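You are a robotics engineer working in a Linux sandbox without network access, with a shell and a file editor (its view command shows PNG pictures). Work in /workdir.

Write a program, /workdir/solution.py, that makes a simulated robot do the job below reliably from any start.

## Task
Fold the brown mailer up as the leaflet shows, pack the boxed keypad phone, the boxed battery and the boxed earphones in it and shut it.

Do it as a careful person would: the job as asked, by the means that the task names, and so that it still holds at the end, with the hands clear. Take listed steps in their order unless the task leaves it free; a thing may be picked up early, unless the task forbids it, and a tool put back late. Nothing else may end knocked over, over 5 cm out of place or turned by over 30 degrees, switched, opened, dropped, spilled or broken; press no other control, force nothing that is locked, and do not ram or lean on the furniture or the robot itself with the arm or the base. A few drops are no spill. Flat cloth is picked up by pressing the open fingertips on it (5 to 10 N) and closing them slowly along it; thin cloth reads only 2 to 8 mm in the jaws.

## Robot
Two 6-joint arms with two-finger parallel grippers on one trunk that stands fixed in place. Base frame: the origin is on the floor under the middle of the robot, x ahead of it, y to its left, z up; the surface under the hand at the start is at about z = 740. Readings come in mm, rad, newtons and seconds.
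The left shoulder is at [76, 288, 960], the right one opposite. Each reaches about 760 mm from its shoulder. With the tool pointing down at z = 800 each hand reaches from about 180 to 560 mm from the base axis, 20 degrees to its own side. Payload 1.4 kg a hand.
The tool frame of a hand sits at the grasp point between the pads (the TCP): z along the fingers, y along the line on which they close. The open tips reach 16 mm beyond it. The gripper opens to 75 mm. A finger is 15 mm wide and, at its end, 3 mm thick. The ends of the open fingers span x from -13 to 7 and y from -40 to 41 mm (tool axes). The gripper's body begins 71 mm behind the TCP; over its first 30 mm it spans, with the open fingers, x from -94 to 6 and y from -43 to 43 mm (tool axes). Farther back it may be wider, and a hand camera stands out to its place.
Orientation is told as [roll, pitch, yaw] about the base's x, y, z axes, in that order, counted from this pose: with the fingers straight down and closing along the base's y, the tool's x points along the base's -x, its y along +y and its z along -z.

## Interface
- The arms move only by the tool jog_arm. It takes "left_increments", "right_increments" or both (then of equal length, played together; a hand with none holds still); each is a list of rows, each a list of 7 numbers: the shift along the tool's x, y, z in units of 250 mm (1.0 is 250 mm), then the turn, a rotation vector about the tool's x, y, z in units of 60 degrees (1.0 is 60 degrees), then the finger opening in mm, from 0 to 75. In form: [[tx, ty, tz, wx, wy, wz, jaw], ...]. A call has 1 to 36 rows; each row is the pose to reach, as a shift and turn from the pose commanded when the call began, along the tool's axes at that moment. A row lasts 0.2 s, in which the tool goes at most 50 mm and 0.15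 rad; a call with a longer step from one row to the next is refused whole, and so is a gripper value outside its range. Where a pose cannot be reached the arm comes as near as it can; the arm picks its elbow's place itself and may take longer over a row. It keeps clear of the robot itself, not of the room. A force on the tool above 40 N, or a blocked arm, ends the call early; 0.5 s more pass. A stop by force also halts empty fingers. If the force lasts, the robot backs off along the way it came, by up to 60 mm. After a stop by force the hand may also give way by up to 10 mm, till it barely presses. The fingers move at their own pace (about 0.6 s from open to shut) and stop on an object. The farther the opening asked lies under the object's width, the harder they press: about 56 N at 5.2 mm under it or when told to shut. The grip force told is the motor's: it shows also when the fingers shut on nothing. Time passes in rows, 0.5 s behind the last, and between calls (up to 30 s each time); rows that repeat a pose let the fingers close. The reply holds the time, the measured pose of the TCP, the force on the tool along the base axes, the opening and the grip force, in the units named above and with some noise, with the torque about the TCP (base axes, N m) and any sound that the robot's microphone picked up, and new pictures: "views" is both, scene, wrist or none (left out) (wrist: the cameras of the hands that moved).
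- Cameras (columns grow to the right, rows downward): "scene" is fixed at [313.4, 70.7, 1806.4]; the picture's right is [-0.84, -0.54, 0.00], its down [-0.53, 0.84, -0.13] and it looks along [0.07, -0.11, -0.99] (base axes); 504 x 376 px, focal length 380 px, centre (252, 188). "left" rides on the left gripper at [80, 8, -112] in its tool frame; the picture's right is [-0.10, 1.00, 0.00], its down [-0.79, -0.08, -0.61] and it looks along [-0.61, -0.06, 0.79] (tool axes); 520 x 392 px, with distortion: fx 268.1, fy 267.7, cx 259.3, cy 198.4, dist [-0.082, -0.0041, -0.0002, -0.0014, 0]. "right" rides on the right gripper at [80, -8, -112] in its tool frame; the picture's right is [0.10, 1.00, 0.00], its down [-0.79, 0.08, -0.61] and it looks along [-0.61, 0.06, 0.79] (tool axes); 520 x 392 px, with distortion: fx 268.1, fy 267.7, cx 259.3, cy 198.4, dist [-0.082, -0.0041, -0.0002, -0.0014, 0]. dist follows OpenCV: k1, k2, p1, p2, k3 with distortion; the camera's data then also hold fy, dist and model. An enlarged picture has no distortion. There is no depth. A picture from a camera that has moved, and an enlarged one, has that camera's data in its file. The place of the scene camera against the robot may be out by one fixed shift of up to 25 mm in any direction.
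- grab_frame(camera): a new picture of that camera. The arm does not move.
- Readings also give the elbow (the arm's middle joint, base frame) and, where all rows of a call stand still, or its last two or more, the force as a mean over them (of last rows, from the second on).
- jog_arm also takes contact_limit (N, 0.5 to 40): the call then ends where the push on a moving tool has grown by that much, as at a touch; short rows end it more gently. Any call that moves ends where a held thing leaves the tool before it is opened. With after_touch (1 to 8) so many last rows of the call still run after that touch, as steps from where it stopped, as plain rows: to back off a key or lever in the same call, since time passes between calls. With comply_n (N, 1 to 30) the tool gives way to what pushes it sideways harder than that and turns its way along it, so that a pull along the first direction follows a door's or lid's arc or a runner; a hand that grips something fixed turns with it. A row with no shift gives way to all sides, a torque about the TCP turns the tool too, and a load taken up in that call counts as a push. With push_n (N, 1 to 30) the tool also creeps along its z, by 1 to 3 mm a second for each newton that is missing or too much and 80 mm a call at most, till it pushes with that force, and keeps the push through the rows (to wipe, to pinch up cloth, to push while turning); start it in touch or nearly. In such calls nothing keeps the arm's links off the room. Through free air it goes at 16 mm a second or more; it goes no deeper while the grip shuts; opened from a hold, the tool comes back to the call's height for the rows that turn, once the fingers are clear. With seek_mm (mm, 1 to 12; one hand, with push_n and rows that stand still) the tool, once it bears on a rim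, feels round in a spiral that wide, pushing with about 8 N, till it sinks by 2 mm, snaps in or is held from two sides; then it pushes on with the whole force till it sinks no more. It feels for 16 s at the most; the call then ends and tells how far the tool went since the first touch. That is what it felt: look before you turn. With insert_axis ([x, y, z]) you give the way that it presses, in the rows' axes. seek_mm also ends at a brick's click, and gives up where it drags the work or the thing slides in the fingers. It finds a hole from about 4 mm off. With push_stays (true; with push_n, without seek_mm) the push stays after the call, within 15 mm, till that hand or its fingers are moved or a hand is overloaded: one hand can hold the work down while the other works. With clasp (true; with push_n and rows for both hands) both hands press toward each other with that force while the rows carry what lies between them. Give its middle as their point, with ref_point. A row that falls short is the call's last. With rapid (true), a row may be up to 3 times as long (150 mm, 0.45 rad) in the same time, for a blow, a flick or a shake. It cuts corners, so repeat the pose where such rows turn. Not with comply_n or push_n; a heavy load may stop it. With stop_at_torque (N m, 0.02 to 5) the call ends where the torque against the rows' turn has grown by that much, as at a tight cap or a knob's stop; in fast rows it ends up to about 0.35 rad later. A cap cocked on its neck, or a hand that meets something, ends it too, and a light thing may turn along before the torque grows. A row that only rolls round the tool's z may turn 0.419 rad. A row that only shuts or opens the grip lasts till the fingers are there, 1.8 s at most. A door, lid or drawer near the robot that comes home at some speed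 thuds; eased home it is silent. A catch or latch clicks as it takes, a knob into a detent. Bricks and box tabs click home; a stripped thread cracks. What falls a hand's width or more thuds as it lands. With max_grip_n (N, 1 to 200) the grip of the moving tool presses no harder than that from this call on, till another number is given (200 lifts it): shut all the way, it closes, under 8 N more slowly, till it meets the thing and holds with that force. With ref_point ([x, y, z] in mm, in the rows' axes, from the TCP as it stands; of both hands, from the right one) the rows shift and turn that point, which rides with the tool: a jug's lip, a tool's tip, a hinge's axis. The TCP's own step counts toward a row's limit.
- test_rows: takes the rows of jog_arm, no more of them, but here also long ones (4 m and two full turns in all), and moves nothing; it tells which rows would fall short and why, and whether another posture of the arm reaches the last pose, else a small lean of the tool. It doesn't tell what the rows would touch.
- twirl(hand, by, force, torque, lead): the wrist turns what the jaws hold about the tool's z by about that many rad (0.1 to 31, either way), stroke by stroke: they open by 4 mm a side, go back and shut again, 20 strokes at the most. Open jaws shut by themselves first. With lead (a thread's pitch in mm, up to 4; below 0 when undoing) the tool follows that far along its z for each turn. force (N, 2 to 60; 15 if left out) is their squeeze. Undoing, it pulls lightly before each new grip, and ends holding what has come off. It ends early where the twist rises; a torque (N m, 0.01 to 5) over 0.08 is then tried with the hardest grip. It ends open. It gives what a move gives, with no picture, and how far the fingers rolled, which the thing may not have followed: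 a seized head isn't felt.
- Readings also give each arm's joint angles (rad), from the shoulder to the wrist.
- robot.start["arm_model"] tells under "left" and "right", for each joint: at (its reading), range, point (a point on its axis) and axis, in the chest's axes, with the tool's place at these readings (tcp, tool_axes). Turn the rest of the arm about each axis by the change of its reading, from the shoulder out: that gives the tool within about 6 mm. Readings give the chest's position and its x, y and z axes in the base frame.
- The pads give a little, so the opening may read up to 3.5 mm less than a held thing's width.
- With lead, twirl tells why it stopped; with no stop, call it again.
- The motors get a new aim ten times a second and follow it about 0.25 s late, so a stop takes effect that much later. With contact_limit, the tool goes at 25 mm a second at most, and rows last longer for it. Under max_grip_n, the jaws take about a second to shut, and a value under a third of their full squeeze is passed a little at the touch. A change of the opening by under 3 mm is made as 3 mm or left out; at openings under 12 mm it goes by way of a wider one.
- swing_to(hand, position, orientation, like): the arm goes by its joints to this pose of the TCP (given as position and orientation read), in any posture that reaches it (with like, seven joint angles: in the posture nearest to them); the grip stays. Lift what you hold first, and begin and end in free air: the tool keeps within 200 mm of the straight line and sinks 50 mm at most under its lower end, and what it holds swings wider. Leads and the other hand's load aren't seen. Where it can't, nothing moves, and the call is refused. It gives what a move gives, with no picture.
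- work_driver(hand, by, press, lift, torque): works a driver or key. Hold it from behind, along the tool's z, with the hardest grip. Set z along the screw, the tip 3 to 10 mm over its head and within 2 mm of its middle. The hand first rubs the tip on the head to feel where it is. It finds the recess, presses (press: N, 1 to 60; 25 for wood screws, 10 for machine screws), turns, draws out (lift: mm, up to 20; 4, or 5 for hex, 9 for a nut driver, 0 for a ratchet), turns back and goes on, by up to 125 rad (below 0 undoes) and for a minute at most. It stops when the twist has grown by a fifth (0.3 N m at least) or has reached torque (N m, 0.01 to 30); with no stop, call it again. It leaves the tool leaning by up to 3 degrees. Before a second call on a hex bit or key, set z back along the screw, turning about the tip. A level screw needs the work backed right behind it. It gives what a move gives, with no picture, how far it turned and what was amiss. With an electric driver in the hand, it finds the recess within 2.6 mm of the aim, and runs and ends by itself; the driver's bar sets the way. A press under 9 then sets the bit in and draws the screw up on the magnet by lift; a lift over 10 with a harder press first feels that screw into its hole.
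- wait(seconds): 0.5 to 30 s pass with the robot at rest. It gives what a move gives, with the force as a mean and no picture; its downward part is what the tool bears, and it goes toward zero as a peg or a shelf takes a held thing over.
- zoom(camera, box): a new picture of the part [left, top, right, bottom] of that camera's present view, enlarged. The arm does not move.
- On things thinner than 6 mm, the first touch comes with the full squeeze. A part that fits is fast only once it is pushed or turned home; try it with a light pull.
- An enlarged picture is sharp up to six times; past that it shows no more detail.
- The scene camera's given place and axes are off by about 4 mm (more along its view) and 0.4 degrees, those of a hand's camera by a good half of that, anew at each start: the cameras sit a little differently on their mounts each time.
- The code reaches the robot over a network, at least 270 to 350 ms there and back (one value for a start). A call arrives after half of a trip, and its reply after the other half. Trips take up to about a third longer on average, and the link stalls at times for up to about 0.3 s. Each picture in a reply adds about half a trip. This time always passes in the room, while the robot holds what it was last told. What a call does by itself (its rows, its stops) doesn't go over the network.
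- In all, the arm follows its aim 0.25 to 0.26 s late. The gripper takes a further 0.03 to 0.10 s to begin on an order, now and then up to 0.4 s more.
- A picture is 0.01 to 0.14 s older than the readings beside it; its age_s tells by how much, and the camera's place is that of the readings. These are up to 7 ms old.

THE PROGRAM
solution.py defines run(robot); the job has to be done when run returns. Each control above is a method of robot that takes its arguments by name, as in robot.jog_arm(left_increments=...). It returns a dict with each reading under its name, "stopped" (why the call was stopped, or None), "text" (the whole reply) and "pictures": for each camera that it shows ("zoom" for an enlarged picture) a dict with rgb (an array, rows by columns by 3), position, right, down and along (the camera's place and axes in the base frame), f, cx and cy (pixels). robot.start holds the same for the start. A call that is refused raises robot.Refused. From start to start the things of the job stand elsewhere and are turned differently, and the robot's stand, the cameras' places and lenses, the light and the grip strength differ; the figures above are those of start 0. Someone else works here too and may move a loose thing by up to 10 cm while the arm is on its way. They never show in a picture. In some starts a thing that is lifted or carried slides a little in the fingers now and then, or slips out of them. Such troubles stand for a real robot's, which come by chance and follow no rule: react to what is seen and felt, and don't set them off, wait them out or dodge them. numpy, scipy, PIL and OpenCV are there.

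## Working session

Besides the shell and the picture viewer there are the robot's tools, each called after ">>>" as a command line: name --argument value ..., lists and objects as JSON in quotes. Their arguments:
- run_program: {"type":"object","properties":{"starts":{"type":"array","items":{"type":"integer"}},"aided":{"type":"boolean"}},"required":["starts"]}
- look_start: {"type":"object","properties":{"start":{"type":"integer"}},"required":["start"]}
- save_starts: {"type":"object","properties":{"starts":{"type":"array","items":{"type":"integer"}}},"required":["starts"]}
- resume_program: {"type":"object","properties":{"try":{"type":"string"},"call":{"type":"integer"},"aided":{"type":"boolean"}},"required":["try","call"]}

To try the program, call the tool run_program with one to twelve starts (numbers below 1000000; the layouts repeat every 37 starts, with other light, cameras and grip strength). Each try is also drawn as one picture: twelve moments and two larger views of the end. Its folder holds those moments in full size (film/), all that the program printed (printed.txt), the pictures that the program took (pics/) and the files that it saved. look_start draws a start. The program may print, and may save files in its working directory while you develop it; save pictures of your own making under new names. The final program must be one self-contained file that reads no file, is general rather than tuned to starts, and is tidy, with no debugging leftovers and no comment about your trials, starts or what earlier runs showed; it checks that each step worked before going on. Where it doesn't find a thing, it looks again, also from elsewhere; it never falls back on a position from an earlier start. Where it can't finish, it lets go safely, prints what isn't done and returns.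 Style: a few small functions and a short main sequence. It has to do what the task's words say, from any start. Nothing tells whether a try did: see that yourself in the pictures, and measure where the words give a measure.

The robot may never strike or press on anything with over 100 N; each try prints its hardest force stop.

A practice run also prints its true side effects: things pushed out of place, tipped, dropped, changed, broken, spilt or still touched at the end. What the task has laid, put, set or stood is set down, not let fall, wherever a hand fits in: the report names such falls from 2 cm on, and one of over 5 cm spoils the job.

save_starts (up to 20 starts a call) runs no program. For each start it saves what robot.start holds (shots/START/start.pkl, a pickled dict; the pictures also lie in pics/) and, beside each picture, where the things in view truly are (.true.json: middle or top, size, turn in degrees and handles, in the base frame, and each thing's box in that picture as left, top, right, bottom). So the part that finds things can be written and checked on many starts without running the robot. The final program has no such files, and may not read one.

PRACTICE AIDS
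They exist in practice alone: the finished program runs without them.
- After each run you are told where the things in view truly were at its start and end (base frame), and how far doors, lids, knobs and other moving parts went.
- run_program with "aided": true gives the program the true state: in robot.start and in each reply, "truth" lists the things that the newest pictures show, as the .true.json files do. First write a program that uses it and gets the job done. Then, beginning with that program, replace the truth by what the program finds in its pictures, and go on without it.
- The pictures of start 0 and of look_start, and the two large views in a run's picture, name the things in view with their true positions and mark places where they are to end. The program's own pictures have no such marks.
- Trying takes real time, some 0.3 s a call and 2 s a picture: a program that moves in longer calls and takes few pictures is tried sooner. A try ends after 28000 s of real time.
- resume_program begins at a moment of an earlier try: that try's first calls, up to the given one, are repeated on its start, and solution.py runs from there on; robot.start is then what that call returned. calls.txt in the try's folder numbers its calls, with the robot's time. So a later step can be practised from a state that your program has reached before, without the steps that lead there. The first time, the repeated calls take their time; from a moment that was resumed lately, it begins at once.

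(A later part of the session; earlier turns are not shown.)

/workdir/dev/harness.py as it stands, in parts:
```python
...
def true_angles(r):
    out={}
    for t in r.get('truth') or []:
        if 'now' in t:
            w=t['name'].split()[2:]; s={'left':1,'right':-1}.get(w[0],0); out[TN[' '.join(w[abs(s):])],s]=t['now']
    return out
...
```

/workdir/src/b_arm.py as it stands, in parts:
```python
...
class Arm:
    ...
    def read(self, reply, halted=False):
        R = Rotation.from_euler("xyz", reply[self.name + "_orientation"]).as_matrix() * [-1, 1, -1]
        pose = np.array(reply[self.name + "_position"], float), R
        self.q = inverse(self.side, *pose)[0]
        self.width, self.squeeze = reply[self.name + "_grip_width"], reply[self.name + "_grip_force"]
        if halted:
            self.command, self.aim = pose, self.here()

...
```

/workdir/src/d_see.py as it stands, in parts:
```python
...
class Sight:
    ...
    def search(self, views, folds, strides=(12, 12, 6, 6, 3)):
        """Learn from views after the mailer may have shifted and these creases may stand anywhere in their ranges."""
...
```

```bash
cd /workdir; sed -n '/## 6/,$p' runs/066_start41/notes.txt | cut -c1-190 | head -90
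```

```text
## 6 folding the left wall
410  see 518 (428.2 -10.5) -0.6 /(429 -9) 0 oL=1.0/0.5
414  see 256 (428.8 -10.0) -0.7 /(429 -9) -1 bac=76.4/76.3
424 square l(49 123 118) F(-1.3 -1.1 -1.2) r(-61 47 38) F(0.1 -1.7 -12.6) w2.5 g58 M(429 -9) h-1 t2 wL=6.3 fro=92.3 bac=92.3
425 off l(75 187 120) F(-0.0 -0.8 -0.3) M(429 -9) h-1 t0 fro=90 wL=2.2 bac=87.6 lid=1.5
428 lifted l(-32 147 116) F(-0.2 -1.6 -0.7) w56.5 g0 r(-61 47 38) F(0.2 -1.7 -12.7) w2.5 g58  iL=8.5 rL=10.5 feL=87.1 oL=57 beL=82.6
430  see 244 (428.0 -7.3) -0.8 /(429 -9) -1 oL=24.3/None rL=3.6/2.0
432 under l(-19 215 43) F(1.3 -2.6 -1.3)  iL=0.9 rL=2 oL=24.2 feL=82.7 bac=82.6 beL=78.8
444 88 25 l(-21 83 116) F(0.5 -3.2 -1.8)  iL=6 rL=8.3 feL=90 oL=90.4 beL=90
453 90 90 l(-19 48 69) F(0.7 -0.9 -4.6) w58.1 g1  rL=80.9 iL=15.3 oL=84.4 beL=88.4 bac=80.8
458 90 130 l(-20 54 36) F(-1.2 1.1 -1.3) w46.3 g1  iL=58.2 rL=76.9 oL=87.8 bac=81.9
461 90 160 l(-22 72 23) F(-0.2 0.7 -2.9) w24.9 g1  iL=86.1 oL=88.8
462 14 l(-21 90 21) F(0.2 0.9 0.2) w13.7 g0  iL=105.7 rL=69.2
463 7 l(-21 92 21) F(0.1 0.6 0.1) w8.6 g36  iL=111
464 13 l(-21 91 21) F(-0.1 0.7 0.2) w12.7 g0  iL=108.8
465 wedge16 l(-21 88 21) F(-0.0 3.3 -1.9) w12.9 g2  iL=110.8
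466 wedge24 l(-22 89 21) F(0.3 4.4 -2.9) w13.5 g5  
467 wedge32 l(-22 91 21) F(-0.2 5.8 -3.1) w14.0 g8  
468 wedge40 l(-22 92 21) F(-0.3 7.3 -3.0) w14.3 g17 M(429 -8) h-1 t0 
  STOP 469 stopped in row 8 (left hand): the held thing left the tool; the commanded pose is now the measured o
471 ease12 l(-28 90 8) F(-1.1 3.2 -4.5) w13.1 g2 M(430 -8) h-1 t0 iL=108.8 rL=71.3
472 ease4 l(-27 90 6) F(-1.5 1.6 -4.0) w13.0 g1  
473 ease-8 l(-28 89 5) F(-2.0 -0.0 -3.6) w13.0 g1 M(430 -8) h0 t0 
474 eased l(-25 95 6) F(0.5 -0.1 -2.2) w12.9 g1  
475 caged l(-25 95 6) F(0.5 -0.1 -2.2) w12.9 g1 M(430 -7) h0 t0 
476 7 l(-27 94 14) F(-0.8 0.7 3.3) w8.6 g39 M(430 -6) h0 t0 iL=111 rL=69
477 13 l(-28 95 15) F(-0.3 0.3 2.2) w12.7 g0 M(429 -6) h0 t0 
478 hard l(-28 94 15) F(0.0 0.5 2.0) w8.4 g58 M(430 -6) h0 t0 
479 shut l(-28 94 15) F(-0.0 0.5 0.7) w9.1 g10  
480 slid l(-31 97 12) F(-0.8 0.8 -14.0) w9.1 g10  iL=108.5 rL=71.6
481 eased l(-28 94 13) F(1.0 0.3 -2.6) w9.1 g10  
482 caged l(-28 96 13) F(0.6 0.1 -2.2) w14.2 g0  iL=109.9 rL=69.2
483 7 l(-28 95 16) F(0.1 0.4 1.8) w8.6 g37 M(430 -5) h0 t0 iL=111.5
484 13 l(-28 95 16) F(0.4 0.1 1.1) w12.7 g0 M(429 -5) h0 t0 
485 wedge16 l(-28 92 16) F(0.6 2.8 -1.1) w13.7 g6  
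486 wedge24 l(-29 93 16) F(0.5 4.3 -1.6) w14.3 g10  iL=110.8 rL=69.2
487 wedge32 l(-29 94 16) F(0.3 5.8 -1.7) w14.4 g17  
488 wedge40 l(-29 95 16) F(0.2 7.3 -1.7) w14.7 g19 M(430 -5) h0 t1 rL=70.5
  STOP 489 stopped in row 11 (left hand): the held thing left the tool; the commanded pose is now the measured 
491 ease12 l(-28 93 11) F(-0.8 2.7 -6.2) w13.1 g2 M(431 -5) h0 t0 rL=69.6
492 ease4 l(-28 93 8) F(-1.2 1.2 -5.0) w12.9 g1  iL=109.4 rL=70.6
493 ease-8 l(-28 90 5) F(-1.4 0.0 -3.7) w12.8 g0 M(431 -4) h0 t0 
494 eased l(-25 96 6) F(0.7 -0.1 -2.3) w12.7 g1  
495 caged l(-25 96 6) F(0.6 -0.1 -2.2) w12.7 g0  
496 up l(-25 95 87) F(0.4 -0.7 0.3) w19.8 g0  iL=66 feL=86 rL=42.8 oL=51.6 beL=80.7
498  see 354 (428.9 -1.6) -0.3 /(431 -4) 0 oL=50.2/50.9
499  see 354 (428.7 -1.1) -0.2 /(431 -4) 0 oL=49.7/50.9 rL=45.5/42.8 iL=63.5/65.9
503  see 197 (424.1 -0.7) -0.0 /(425 -3) 0 bac=82.5/81.5
514 square l(49 122 119) F(0.3 -2.1 0.1) r(-60 47 35) F(0.0 -1.2 -11.1) w2.4 g58 M(425 -3) h0 t2 wL=6.4 fro=92.3 beL=87.2 oL=48.9 bac=90.6 feL=88.3
515 off l(74 188 117) F(3.0 -1.4 0.6) M(425 -3) h0 t0 fro=90.1 wL=2.2 bac=86.7 beL=83.8
516 again l(-23 145 31) F(3.0 -4.5 -1.7) w74.8 g0  feL=86.7
521 stood l(-23 99 50) F(1.5 -2.9 -2.1) w74.9 g0  feL=89.1 oL=82.7 beL=88.4 bac=85.1
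525 90 105 l(-25 47 55) F(0.9 -1.9 -2.3) w55.9 g0  iL=72.1 rL=47.4 oL=79.7
526 90 120 l(-22 49 46) F(1.4 -2.0 -3.3) w51.0 g0  iL=78 rL=50.1 oL=82.6
528 90 130 l(-21 53 33) F(1.2 -1.2 -2.4) w46.1 g0  iL=86.8 oL=85.8 rL=52.9
529 90 140 l(-20 59 31) F(0.8 -1.1 -1.7) w39.6 g0  iL=88.9 oL=87 rL=57.8
532 90 150 l(-20 65 27) F(0.5 -0.2 -2.0) w33.7 g1  iL=94.2 oL=87.9 rL=59.5
533 90 160 l(-21 73 24) F(0.6 -0.2 -2.2) w26.8 g0  iL=100.2 rL=63.3
534 14 l(-21 90 23) F(0.6 0.2 -1.1) w14.0 g1  iL=108.6 oL=89.8 rL=67.4
535 7 l(-20 91 23) F(0.6 0.4 -1.0) w8.6 g35  iL=111.9
536 13 l(-20 91 23) F(0.5 0.3 -1.0) w12.7 g1  iL=110.1
537 wedge16 l(-21 88 22) F(0.5 2.8 -3.3) w13.1 g2  iL=111.1 rL=68.9
  STOP 538 stopped in row 2 (left hand): the held thing left the tool; the commanded pose is now the measured o
540 wedge24 l(-20 88 22) F(-0.0 4.3 -3.3) w13.4 g4 M(426 -4) h0 t0 
541 wedge32 l(-20 89 22) F(-0.2 5.6 -3.9) w14.1 g9  
542 wedge40 l(-20 90 22) F(-0.4 7.0 -4.0) w14.5 g18  iL=109.1 rL=71
  STOP 543 stopped in row 8 (left hand): the held thing left the tool; the commanded pose is now the measured o
545 ease12 l(-27 90 9) F(-1.0 2.8 -5.3) w13.4 g2 M(427 -1) h0 t0 iL=112.1 rL=67.8
546 ease4 l(-25 90 7) F(-2.2 1.1 -4.3) w13.3 g0  rL=68.7
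547 ease-8 l(-26 89 6) F(-2.4 -0.4 -3.5) w13.3 g0  
548 eased l(-22 94 6) F(-0.1 -1.0 -2.6) w13.2 g0  
549 caged l(-22 94 6) F(-0.1 -1.0 -2.6) w13.2 g0  
550 7 l(-24 94 13) F(-1.2 0.2 3.8) w8.7 g36 M(427 0) h0 t0 iL=112.6 rL=67.4
551 13 l(-26 95 15) F(-0.3 -0.4 1.6) w12.8 g1  
552 hard l(-25 94 16) F(-0.5 0.0 2.1) w8.4 g58  
553 shut l(-26 94 15) F(-0.7 0.2 0.9) w9.1 g10  
554 slid l(-28 97 13) F(-1.2 0.4 -13.9) w9.1 g10  iL=108.9 rL=71.2
555 eased l(-25 94 14) F(0.3 -0.2 -2.5) w9.1 g10  
556 caged l(-26 95 12) F(0.1 -0.3 -1.9) w14.2 g1  rL=69.3
557 7 l(-26 95 15) F(-0.7 -0.1 2.2) w8.7 g35 M(427 1) h0 t0 iL=111.5
558 13 l(-26 96 15) F(-0.5 -0.3 2.0) w12.8 g1  
559 wedge16 l(-27 92 15) F(-0.1 2.9 0.1) w13.8 g6  iL=111.9
  STOP 560 stopped in row 3 (left hand): the held thing left the tool; the commanded pose is now the measured o
562 wedge24 l(-25 93 17) F(0.3 4.0 -1.5) w12.8 g10 M(428 1) h0 t1 iL=113.8 rL=66
563 wedge32 l(-24 92 17) F(0.0 6.3 -0.7) w11.3 g48 M(429 1) h-1 t1 iL=115.5 rL=64.3
564 ease12 l(-28 94 10) F(-0.9 3.0 -5.6) w13.2 g2 M(427 3) h0 t0 iL=113.1 rL=66.8
565 ease4 l(-26 93 8) F(-1.3 0.7 -5.4) w13.0 g1  iL=111.8 rL=68.1
566 ease-8 l(-26 91 5) F(-2.0 -0.6 -3.6) w12.9 g0  
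567 eased l(-24 98 6) F(0.3 -0.9 -2.5) w12.9 g0  
568 caged l(-24 98 6) F(0.3 -0.9 -2.5) w12.9 g0  
```

```bash
cd /workdir; cat > /tmp/bw.py <<'E'
import pickle,glob,re
exec(open('/workdir/dev/harness.py').read().split("TN=")[1].split("def true_pose")[0].join(["TN=",""]))
for d in sorted(glob.glob('/workdir/runs/06[46]_*')):
    try: L=pickle.load(open(d+'/log.pkl','rb'))
    except: continue
    N=open(d+'/notes.txt').read().split('\n'); S={}; A={}
    for r in L: S.update(true_angles(r)); A[r['n']]=dict(S)
    out=[];side=0
    for l in N:
        if l.startswith('## 6'): side=1
        if l.startswith('## 7'): side=-1
        m=re.match(r'(\d+) (square|90 90|90 160|up) ',l)
        if m and side:
            a=A[int(m[1])]; out.append('%s%s[b%.0f f%.0f r%.0f]'%('LR'[side<0],m[2][-3:],a['back',0],a['front',0],a['rim',side]))
    print(d[-11:],*out[:8])
E
python /tmp/bw.py
```

```text
064_start37 Lare[b92 f92 r1] L 90[b82 f90 r68] L160[b86 f90 r97] Lup[b85 f90 r54] Lare[b91 f92 r54] L160[b90 f90 r-4] Lup[b87 f89 r23] Lare[b89 f92 r22]
064_start38 Lare[b92 f92 r1] L 90[b82 f90 r63] L160[b85 f90 r93] Lup[b85 f90 r70] Lare[b91 f92 r51] Lare[b90 f92 r31] L160[b87 f90 r61] Lup[b86 f90 r32]
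064_start39
064_start42 Lare[b92 f92 r1] L 90[b82 f90 r64] L160[b85 f90 r93] Lup[b85 f90 r75] Rare[b91 f91 r0] R 90[b88 f90 r82] R160[b88 f90 r99] Rup[b88 f90 r70]
064_start45
064_start46 Lare[b92 f92 r1] L 90[b82 f90 r65] L160[b84 f90 r91] Lup[b84 f90 r70] Lare[b91 f92 r48] L 90[b88 f90 r55] Lare[b91 f92 r52] L160[b92 f90 r4]
064_start49 Lare[b92 f92 r0] L 90[b81 f90 r75] L160[b82 f90 r78] Lup[b82 f90 r44] Lare[b90 f92 r44] L160[b85 f90 r65] Lup[b83 f90 r44] Lare[b91 f92 r44]
064_start54 Lare[b92 f92 r1] L 90[b82 f90 r65] L160[b85 f90 r92] Lup[b84 f90 r70] Lare[b92 f92 r51] Lare[b90 f92 r28] L160[b85 f90 r56] Lup[b84 f90 r30]
064_start56
064_start57 Lare[b92 f92 r1] L 90[b82 f90 r66] L160[b85 f90 r92] Lup[b85 f90 r50] Lare[b92 f92 r50] Lare[b90 f92 r26] L160[b85 f90 r52] Lup[b84 f90 r26]
064_start68 Lare[b92 f92 r1] L 90[b82 f90 r64] L160[b85 f90 r93] Lup[b88 f90 r80] Rare[b91 f91 r0] R 90[b88 f90 r85] R160[b88 f90 r99] Rup[b88 f90 r81]
064_start71 Lare[b92 f92 r1] L 90[b83 f90 r86] L160[b86 f90 r98] Lup[b86 f89 r80] Rare[b91 f91 r0] R 90[b88 f89 r88] R160[b88 f90 r98] Rup[b88 f89 r83]
066_start40 Lare[b92 f92 r0] L 90[b86 f90 r81] L160[b86 f90 r99] Lup[b88 f90 r81] Rare[b91 f91 r0] R 90[b88 f90 r81] R160[b88 f90 r99] Rup[b88 f90 r81]
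066_start41 Lare[b92 f92 r1] L 90[b81 f90 r81] L160[b82 f90 r76] Lup[b83 f89 r43] Lare[b91 f92 r43] L160[b85 f90 r63] Lup[b83 f90 r43] Lare[b91 f92 r43]
066_start43 Lare[b92 f92 r1] L 90[b82 f90 r67] L160[b86 f90 r98] Lup[b88 f90 r82] Rare[b91 f91 r0] Rare[b89 f91 r17] Rare[b91 f91 r17] R 90[b89 f90 r66]
066_start44
066_start47 Lare[b92 f92 r1] L 90[b82 f90 r67] L160[b85 f90 r93] Lup[b88 f90 r82] Rare[b91 f91 r0] R 90[b89 f90 r91] R160[b89 f90 r99] Rup[b89 f90 r80]
066_start48 Lare[b92 f92 r1] L 90[b82 f90 r83] L160[b84 f90 r91] Lup[b88 f89 r80] Rare[b91 f91 r0] Rare[b88 f90 r1] Rare[b90 f91 r1] R 90[b88 f90 r84]
066_start51 Lare[b92 f92 r1] L 90[b83 f90 r86] L160[b85 f90 r94] Lup[b88 f90 r81] Rare[b91 f91 r0] R 90[b89 f90 r90] R160[b89 f90 r99] Rup[b89 f90 r85]
066_start55 Lare[b92 f92 r1] L 90[b85 f90 r66] L160[b86 f90 r98] Lup[b88 f89 r80] Rare[b91 f91 r0] R 90[b88 f89 r88] R160[b88 f90 r99] Rup[b88 f89 r84]
066_start58 Lare[b92 f92 r1] L 90[b82 f90 r67] L160[b85 f90 r94] Lup[b88 f90 r81] Rare[b91 f91 r0] R 90[b88 f90 r91] R160[b88 f90 r99] Rup[b88 f90 r82]
066_start59 Lare[b92 f92 r1] L 90[b82 f90 r67] L160[b85 f90 r92] Lup[b88 f89 r81] Rare[b91 f91 r0] R 90[b88 f90 r86] R160[b88 f90 r98] Rup[b88 f90 r80]
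066_start70 Lare[b92 f92 r1] L 90[b84 f90 r88] L160[b86 f90 r98] Lup[b88 f90 r81] Rare[b91 f91 r0] R 90[b89 f90 r84] R160[b89 f90 r99] Rup[b89 f90 r85]
066_start93
```

```bash
cd /workdir; sed -n '/## 4/,/## 6/p' runs/066_start41/notes.txt | cut -c1-170; cat > /tmp/bw2.py <<'E'
import pickle,glob,re,sys
exec(open('/workdir/dev/harness.py').read().split("TN=")[1].split("def true_pose")[0].join(["TN=",""]))
for d in sorted(glob.glob('/workdir/runs/066_*')):
    L=pickle.load(open(d+'/log.pkl','rb'))
    N=open(d+'/notes.txt').read().split('\n'); S={}; A={}
    for r in L: S.update(true_angles(r)); A[r['n']]=dict(S)
    out=[];on=0
    for l in N:
        if l.startswith('## 4'): on=1
        if l.startswith('## 6'): on=0
        m=re.match(r'(\d+) (at|peak|off) ',l)
        if m and on: out.append('%s%.0f'%(m[2][0],A[int(m[1])]['back',0]))
    print(d[-7:],*out)
E
python /tmp/bw2.py
```

```text
## 4 folding the left ears
303  see 503 (466.6 -9.5) -1.3 /(467 -8) -1 beL=-10.6/None feL=-35.8/-31.5 bac=81.3/None fro=96.3/None
308  see 239 (427.2 -10.1) -0.3 /(428 -9) 0 bac=79.8/80.0
310 at l(98 128 17) F(0.1 -1.5 -1.7) M(428 -9) h0 t0 fro=88.7 feR=-40.1 bac=80
320 peak True l(18 93 24) F(0.9 -3.0 -1.3)  beL=92.6 feL=-31.6
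321 off l(32 209 61) F(0.1 -0.7 0.2)  beL=45.8
323 at l(52 139 23) F(1.0 -1.4 -2.7)  
333 peak True l(41 58 19) F(2.9 -2.8 -4.2)  beL=151 bac=77
334 off l(20 186 64) F(-0.6 0.0 1.0)  beL=78.7
336 at l(-97 117 16) F(0.2 -0.3 -0.6)  
353 peak True l(-39 57 17) F(-0.7 -2.2 -2.4)  feL=155.1
354 off l(-15 187 57) F(-0.3 -0.2 -0.4)  feL=80.5
356  see 504 (425.4 -10.6) -0.6 /(426 -9) 0 beL=80.0/78.7 feL=78.8/80.5 bac=77.2/None fro=91.4/None
   real 1807
== checkpoint s4 356 t=738
## 5 folding the right ears
357  see 516 (425.3 -11.0) -0.6 /(426 -9) 0 beR=-13.8/None feR=-47.1/-40.1 bac=77.0/None fro=91.9/None
361  see 230 (428.9 -11.3) -0.8 /(429 -9) 0 bac=76.9/76.8
363 at r(96 124 12) F(-0.5 -0.3 -0.9) M(429 -9) h0 t0 
373 peak True r(20 92 26) F(-0.5 -0.3 -0.1)  beR=92.6 bac=77.7
374 off r(29 207 61) F(-0.0 0.2 0.2)  beR=45.7
376 at r(51 138 21) F(0.3 -0.5 -1.0)  
386 peak True r(42 58 18) F(2.1 -1.8 -2.5)  beR=152.1 bac=76.4
387 off r(19 185 64) F(-0.3 0.2 0.6)  beR=79.2
389 at r(-103 109 17) F(2.4 -2.6 -3.8)  
406 peak True r(-38 56 15) F(-0.8 -1.0 -0.8)  feR=154.2
407 off r(-18 186 54) F(-0.1 0.0 0.1)  feR=80.2
409  see 515 (428.4 -11.2) -0.6 /(429 -9) 0 beR=80.1/None feR=82.1/80.2 bac=76.5/None fro=87.9/None
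   real 2125
== checkpoint s5 409 t=832
## 6 folding the left wall
start40 a79 p82 o82 a82 p61 o63 a63 p63 o63 a67 p67 o67 a67 p73 o73 a73 p74 o74 a74 p74 o74
start41 a80 p80 o80 a80 p77 o77 a77 p77 o77 a77 p78 o78 a78 p76 o76 a76 p76 o76
start43 a83 p83 o83 a83 p79 o79 a79 p79 o79 a79 p80 o80 a80 p78 o78 a78 p78 o78
start44
start47 a83 p83 o83 a83 p79 o79 a79 p79 o79 a79 p80 o80 a80 p78 o78 a78 p78 o78
start48 a81 p82 o82 a82 p77 o77 a77 p77 o77 a78 p78 o78 a78 p76 o76 a76 p76 o76
start51 a84 p84 o84 a84 p80 o80 a80 p80 o80 a80 p80 o80 a80 p79 o79 a79 p79 o79
start55 a85 p85 o85 a85 p80 o80 a80 p80 o80 a80 p80 o80 a80 p79 o79 a79 p79 o79
start58 a84 p84 o84 a84 p79 o79 a79 p79 o79 a79 p80 o80 a80 p78 o78 a78 p78 o78
start59 a82 p82 o82 a82 p78 o78 a78 p78 o78 a78 p80 o80 a80 p78 o78 a78 p78 o78
start70 a83 p83 o83 a83 p79 o79 a79 p79 o79 a79 p80 o80 a80 p77 o77 a77 p77 o77
start93
```

```bash
cd /workdir; cat > /tmp/bw3.py <<'E'
import pickle,glob,re,sys
exec(open('/workdir/dev/harness.py').read().split("TN=")[1].split("def true_pose")[0].join(["TN=",""]))
for d in ['/workdir/runs/066_start41','/workdir/runs/066_start47','/workdir/runs/066_start70','/workdir/runs/064_start49']:
    L=pickle.load(open(d+'/log.pkl','rb'))
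    N=open(d+'/notes.txt').read().split('\n')
    n0=[int(l.split()[0]) for l in N if ' square ' in l][0]; n1=[int(l.split()[0]) for l in N if ' 90 160 ' in l][0]
    print(d[-7:])
    for r in L:
        if n0-1<=r['n']<=n1+2:
            a=true_angles(r); t=float(re.search(r'time: ([\d.]+)',r['text'])[1])
            print(' %d %.0f:b%s e%s o%s r%s i%s'%(r['n'],t,*[('%.0f'%a[k] if k in a else '-') for k in (('back',0),('back ear',1),('outer',1),('rim',1),('inner',1))]),end=' |')
    print()
E
python /tmp/bw3.py
```

```text
start41
 423 860:b92 e79 o0 r1 i- | 424 861:b92 e79 o0 r1 i- | 425 863:b88 e79 o- r- i0 | 426 866:b88 e79 o0 r1 i0 | 427 874:b87 e79 o20 r15 i14 | 428 879:b- e83 o57 r10 i8 | 429 882:b83 e- o24 r2 i1 | 430 884:b83 e- o- r2 i1 | 431 886:b83 e- o24 r2 i1 | 432 888:b83 e79 o24 r2 i1 | 433 889:b83 e79 o25 r2 i1 | 434 890:b83 e79 o29 r4 i2 | 435 891:b83 e79 o36 r4 i2 | 436 892:b83 e79 o40 r4 i2 | 437 894:b- e79 o46 r5 i3 | 438 895:b- e80 o51 r6 i4 | 439 896:b- e82 o58 r6 i4 | 440 897:b- e83 o65 r6 i4 | 441 898:b- e85 o71 r6 i4 | 442 900:b- e87 o78 r6 i4 | 443 901:b- e89 o86 r6 i4 | 444 902:b- e90 o90 r8 i6 | 445 903:b- e90 o90 r17 i14 | 446 904:b- e90 o90 r30 i14 | 447 905:b- e90 o90 r33 i13 | 448 907:b- e91 o90 r44 i14 | 449 908:b- e92 o90 r53 i14 | 450 909:b- e92 o90 r53 i14 | 451 910:b- e92 o90 r53 i14 | 452 911:b- e92 o90 r53 i14 | 453 912:b81 e88 o84 r81 i15 | 454 913:b81 e93 o87 r74 i34 | 455 914:b82 e90 o88 r76 i51 | 456 916:b82 e89 o88 r77 i57 | 457 916:b82 e89 o88 r77 i57 | 458 918:b82 e89 o88 r77 i58 | 459 919:b82 e89 o88 r77 i66 | 460 920:b82 e89 o88 r77 i77 | 461 921:b82 e89 o89 r76 i86 | 462 923:b83 e90 o90 r69 i106 | 463 925:b83 e90 o90 r69 i111 |
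start47
 316 605:b92 e79 o0 r1 i- | 317 607:b92 e79 o0 r1 i- | 318 609:b90 e79 o- r- i0 | 319 612:b90 e79 o0 r1 i0 | 320 620:b90 e79 o17 r16 i14 | 321 625:b- e83 o54 r18 i9 | 322 628:b84 e- o23 r8 i1 | 323 630:b84 e- o- r8 i1 | 324 633:b84 e- o22 r8 i1 | 325 634:b84 e80 o22 r8 i1 | 326 636:b84 e80 o22 r8 i1 | 327 637:b84 e80 o26 r9 i2 | 328 638:b84 e80 o30 r10 i2 | 329 639:b84 e80 o36 r10 i2 | 330 641:b- e80 o42 r10 i3 | 331 642:b- e81 o48 r11 i4 | 332 643:b- e82 o54 r13 i5 | 333 644:b- e83 o61 r13 i5 | 334 646:b- e85 o68 r13 i5 | 335 647:b- e86 o75 r13 i5 | 336 648:b- e88 o82 r13 i5 | 337 649:b- e89 o89 r13 i5 | 338 650:b- e90 o90 r20 i10 | 339 652:b- e90 o90 r30 i14 | 340 653:b- e90 o90 r44 i13 | 341 654:b- e90 o90 r59 i12 | 342 656:b82 e90 o90 r67 i24 | 343 657:b83 e90 o90 r72 i40 | 344 658:b83 e90 o90 r79 i50 | 345 659:b84 e89 o89 r87 i50 | 346 661:b84 e89 o89 r90 i53 | 347 662:b84 e89 o89 r92 i59 | 348 664:b85 e89 o89 r93 i67 | 349 665:b85 e90 o89 r93 i69 | 350 667:b85 e90 o90 r70 i107 | 351 669:b85 e90 o90 r70 i107 |
start70
 348 672:b92 e81 o0 r1 i- | 349 673:b92 e81 o0 r1 i- | 350 676:b90 e81 o- r- i0 | 351 679:b90 e81 o0 r1 i0 | 352 687:b90 e81 o19 r14 i14 | 353 692:b85 e84 o58 r11 i8 | 354 695:b85 e- o25 r3 i1 | 355 697:b85 e- o- r3 i1 | 356 699:b85 e- o25 r3 i1 | 357 701:b85 e81 o25 r3 i1 | 358 702:b85 e81 o25 r3 i1 | 359 703:b85 e81 o29 r4 i2 | 360 704:b85 e81 o35 r4 i2 | 361 706:b- e81 o40 r4 i2 | 362 707:b- e82 o46 r5 i3 | 363 708:b- e82 o51 r6 i4 | 364 709:b- e84 o57 r7 i4 | 365 710:b- e85 o65 r7 i4 | 366 712:b- e86 o71 r7 i4 | 367 713:b- e88 o79 r7 i4 | 368 714:b- e89 o85 r7 i4 | 369 715:b- e90 o90 r9 i6 | 370 717:b- e90 o90 r18 i13 | 371 718:b- e90 o90 r30 i14 | 372 719:b- e90 o90 r33 i13 | 373 720:b- e90 o90 r46 i13 | 374 721:b- e90 o90 r55 i13 | 375 722:b-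 e90 o90 r55 i13 | 376 724:b- e90 o90 r55 i13 | 377 724:b- e90 o90 r56 i12 | 378 726:b83 e89 o83 r87 i14 | 379 727:b84 e89 o83 r88 i12 | 380 728:b84 e93 o85 r86 i16 | 381 730:b84 e94 o85 r83 i24 | 382 731:b85 e89 o88 r89 i42 | 383 732:b85 e89 o88 r89 i42 | 384 733:b85 e89 o88 r90 i42 | 385 735:b85 e90 o88 r95 i46 | 386 736:b86 e90 o89 r97 i51 | 387 737:b86 e90 o89 r98 i63 | 388 739:b86 e90 o90 r76 i94 | 389 741:b86 e90 o90 r68 i112 |
start49
 315 630:b92 e80 o0 r0 i- | 316 631:b92 e80 o0 r0 i- | 317 633:b84 e80 o- r0 i0 | 318 636:b84 e80 o0 r0 i0 | 319 644:b84 e80 o18 r17 i14 | 320 649:b82 e82 o56 r14 i8 | 321 652:b82 e- o24 r5 i1 | 322 654:b82 e- o- r5 i1 | 323 657:b82 e- o24 r5 i1 | 324 658:b82 e80 o24 r5 i1 | 325 660:b82 e80 o24 r5 i1 | 326 661:b82 e80 o28 r6 i2 | 327 662:b82 e80 o34 r7 i2 | 328 664:b82 e80 o40 r7 i2 | 329 665:b82 e80 o45 r8 i3 | 330 666:b82 e80 o49 r8 i3 | 331 668:b82 e81 o55 r10 i4 | 332 669:b81 e83 o63 r10 i4 | 333 670:b80 e85 o70 r10 i4 | 334 671:b80 e86 o77 r10 i4 | 335 673:b80 e88 o84 r10 i4 | 336 674:b80 e90 o90 r10 i4 | 337 675:b80 e90 o90 r18 i12 | 338 676:b- e90 o90 r30 i14 | 339 678:b80 e91 o90 r42 i14 | 340 679:b80 e92 o90 r54 i14 | 341 680:b80 e92 o90 r54 i14 | 342 681:b81 e89 o88 r75 i17 | 343 683:b82 e89 o86 r79 i31 | 344 684:b82 e89 o88 r77 i50 | 345 685:b82 e89 o88 r77 i57 | 346 686:b82 e89 o88 r77 i57 | 347 687:b82 e89 o88 r78 i67 | 348 688:b82 e89 o88 r78 i74 | 349 689:b82 e89 o89 r78 i83 | 350 691:b83 e90 o89 r73 i100 | 351 693:b83 e89 o89 r72 i101 |
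```

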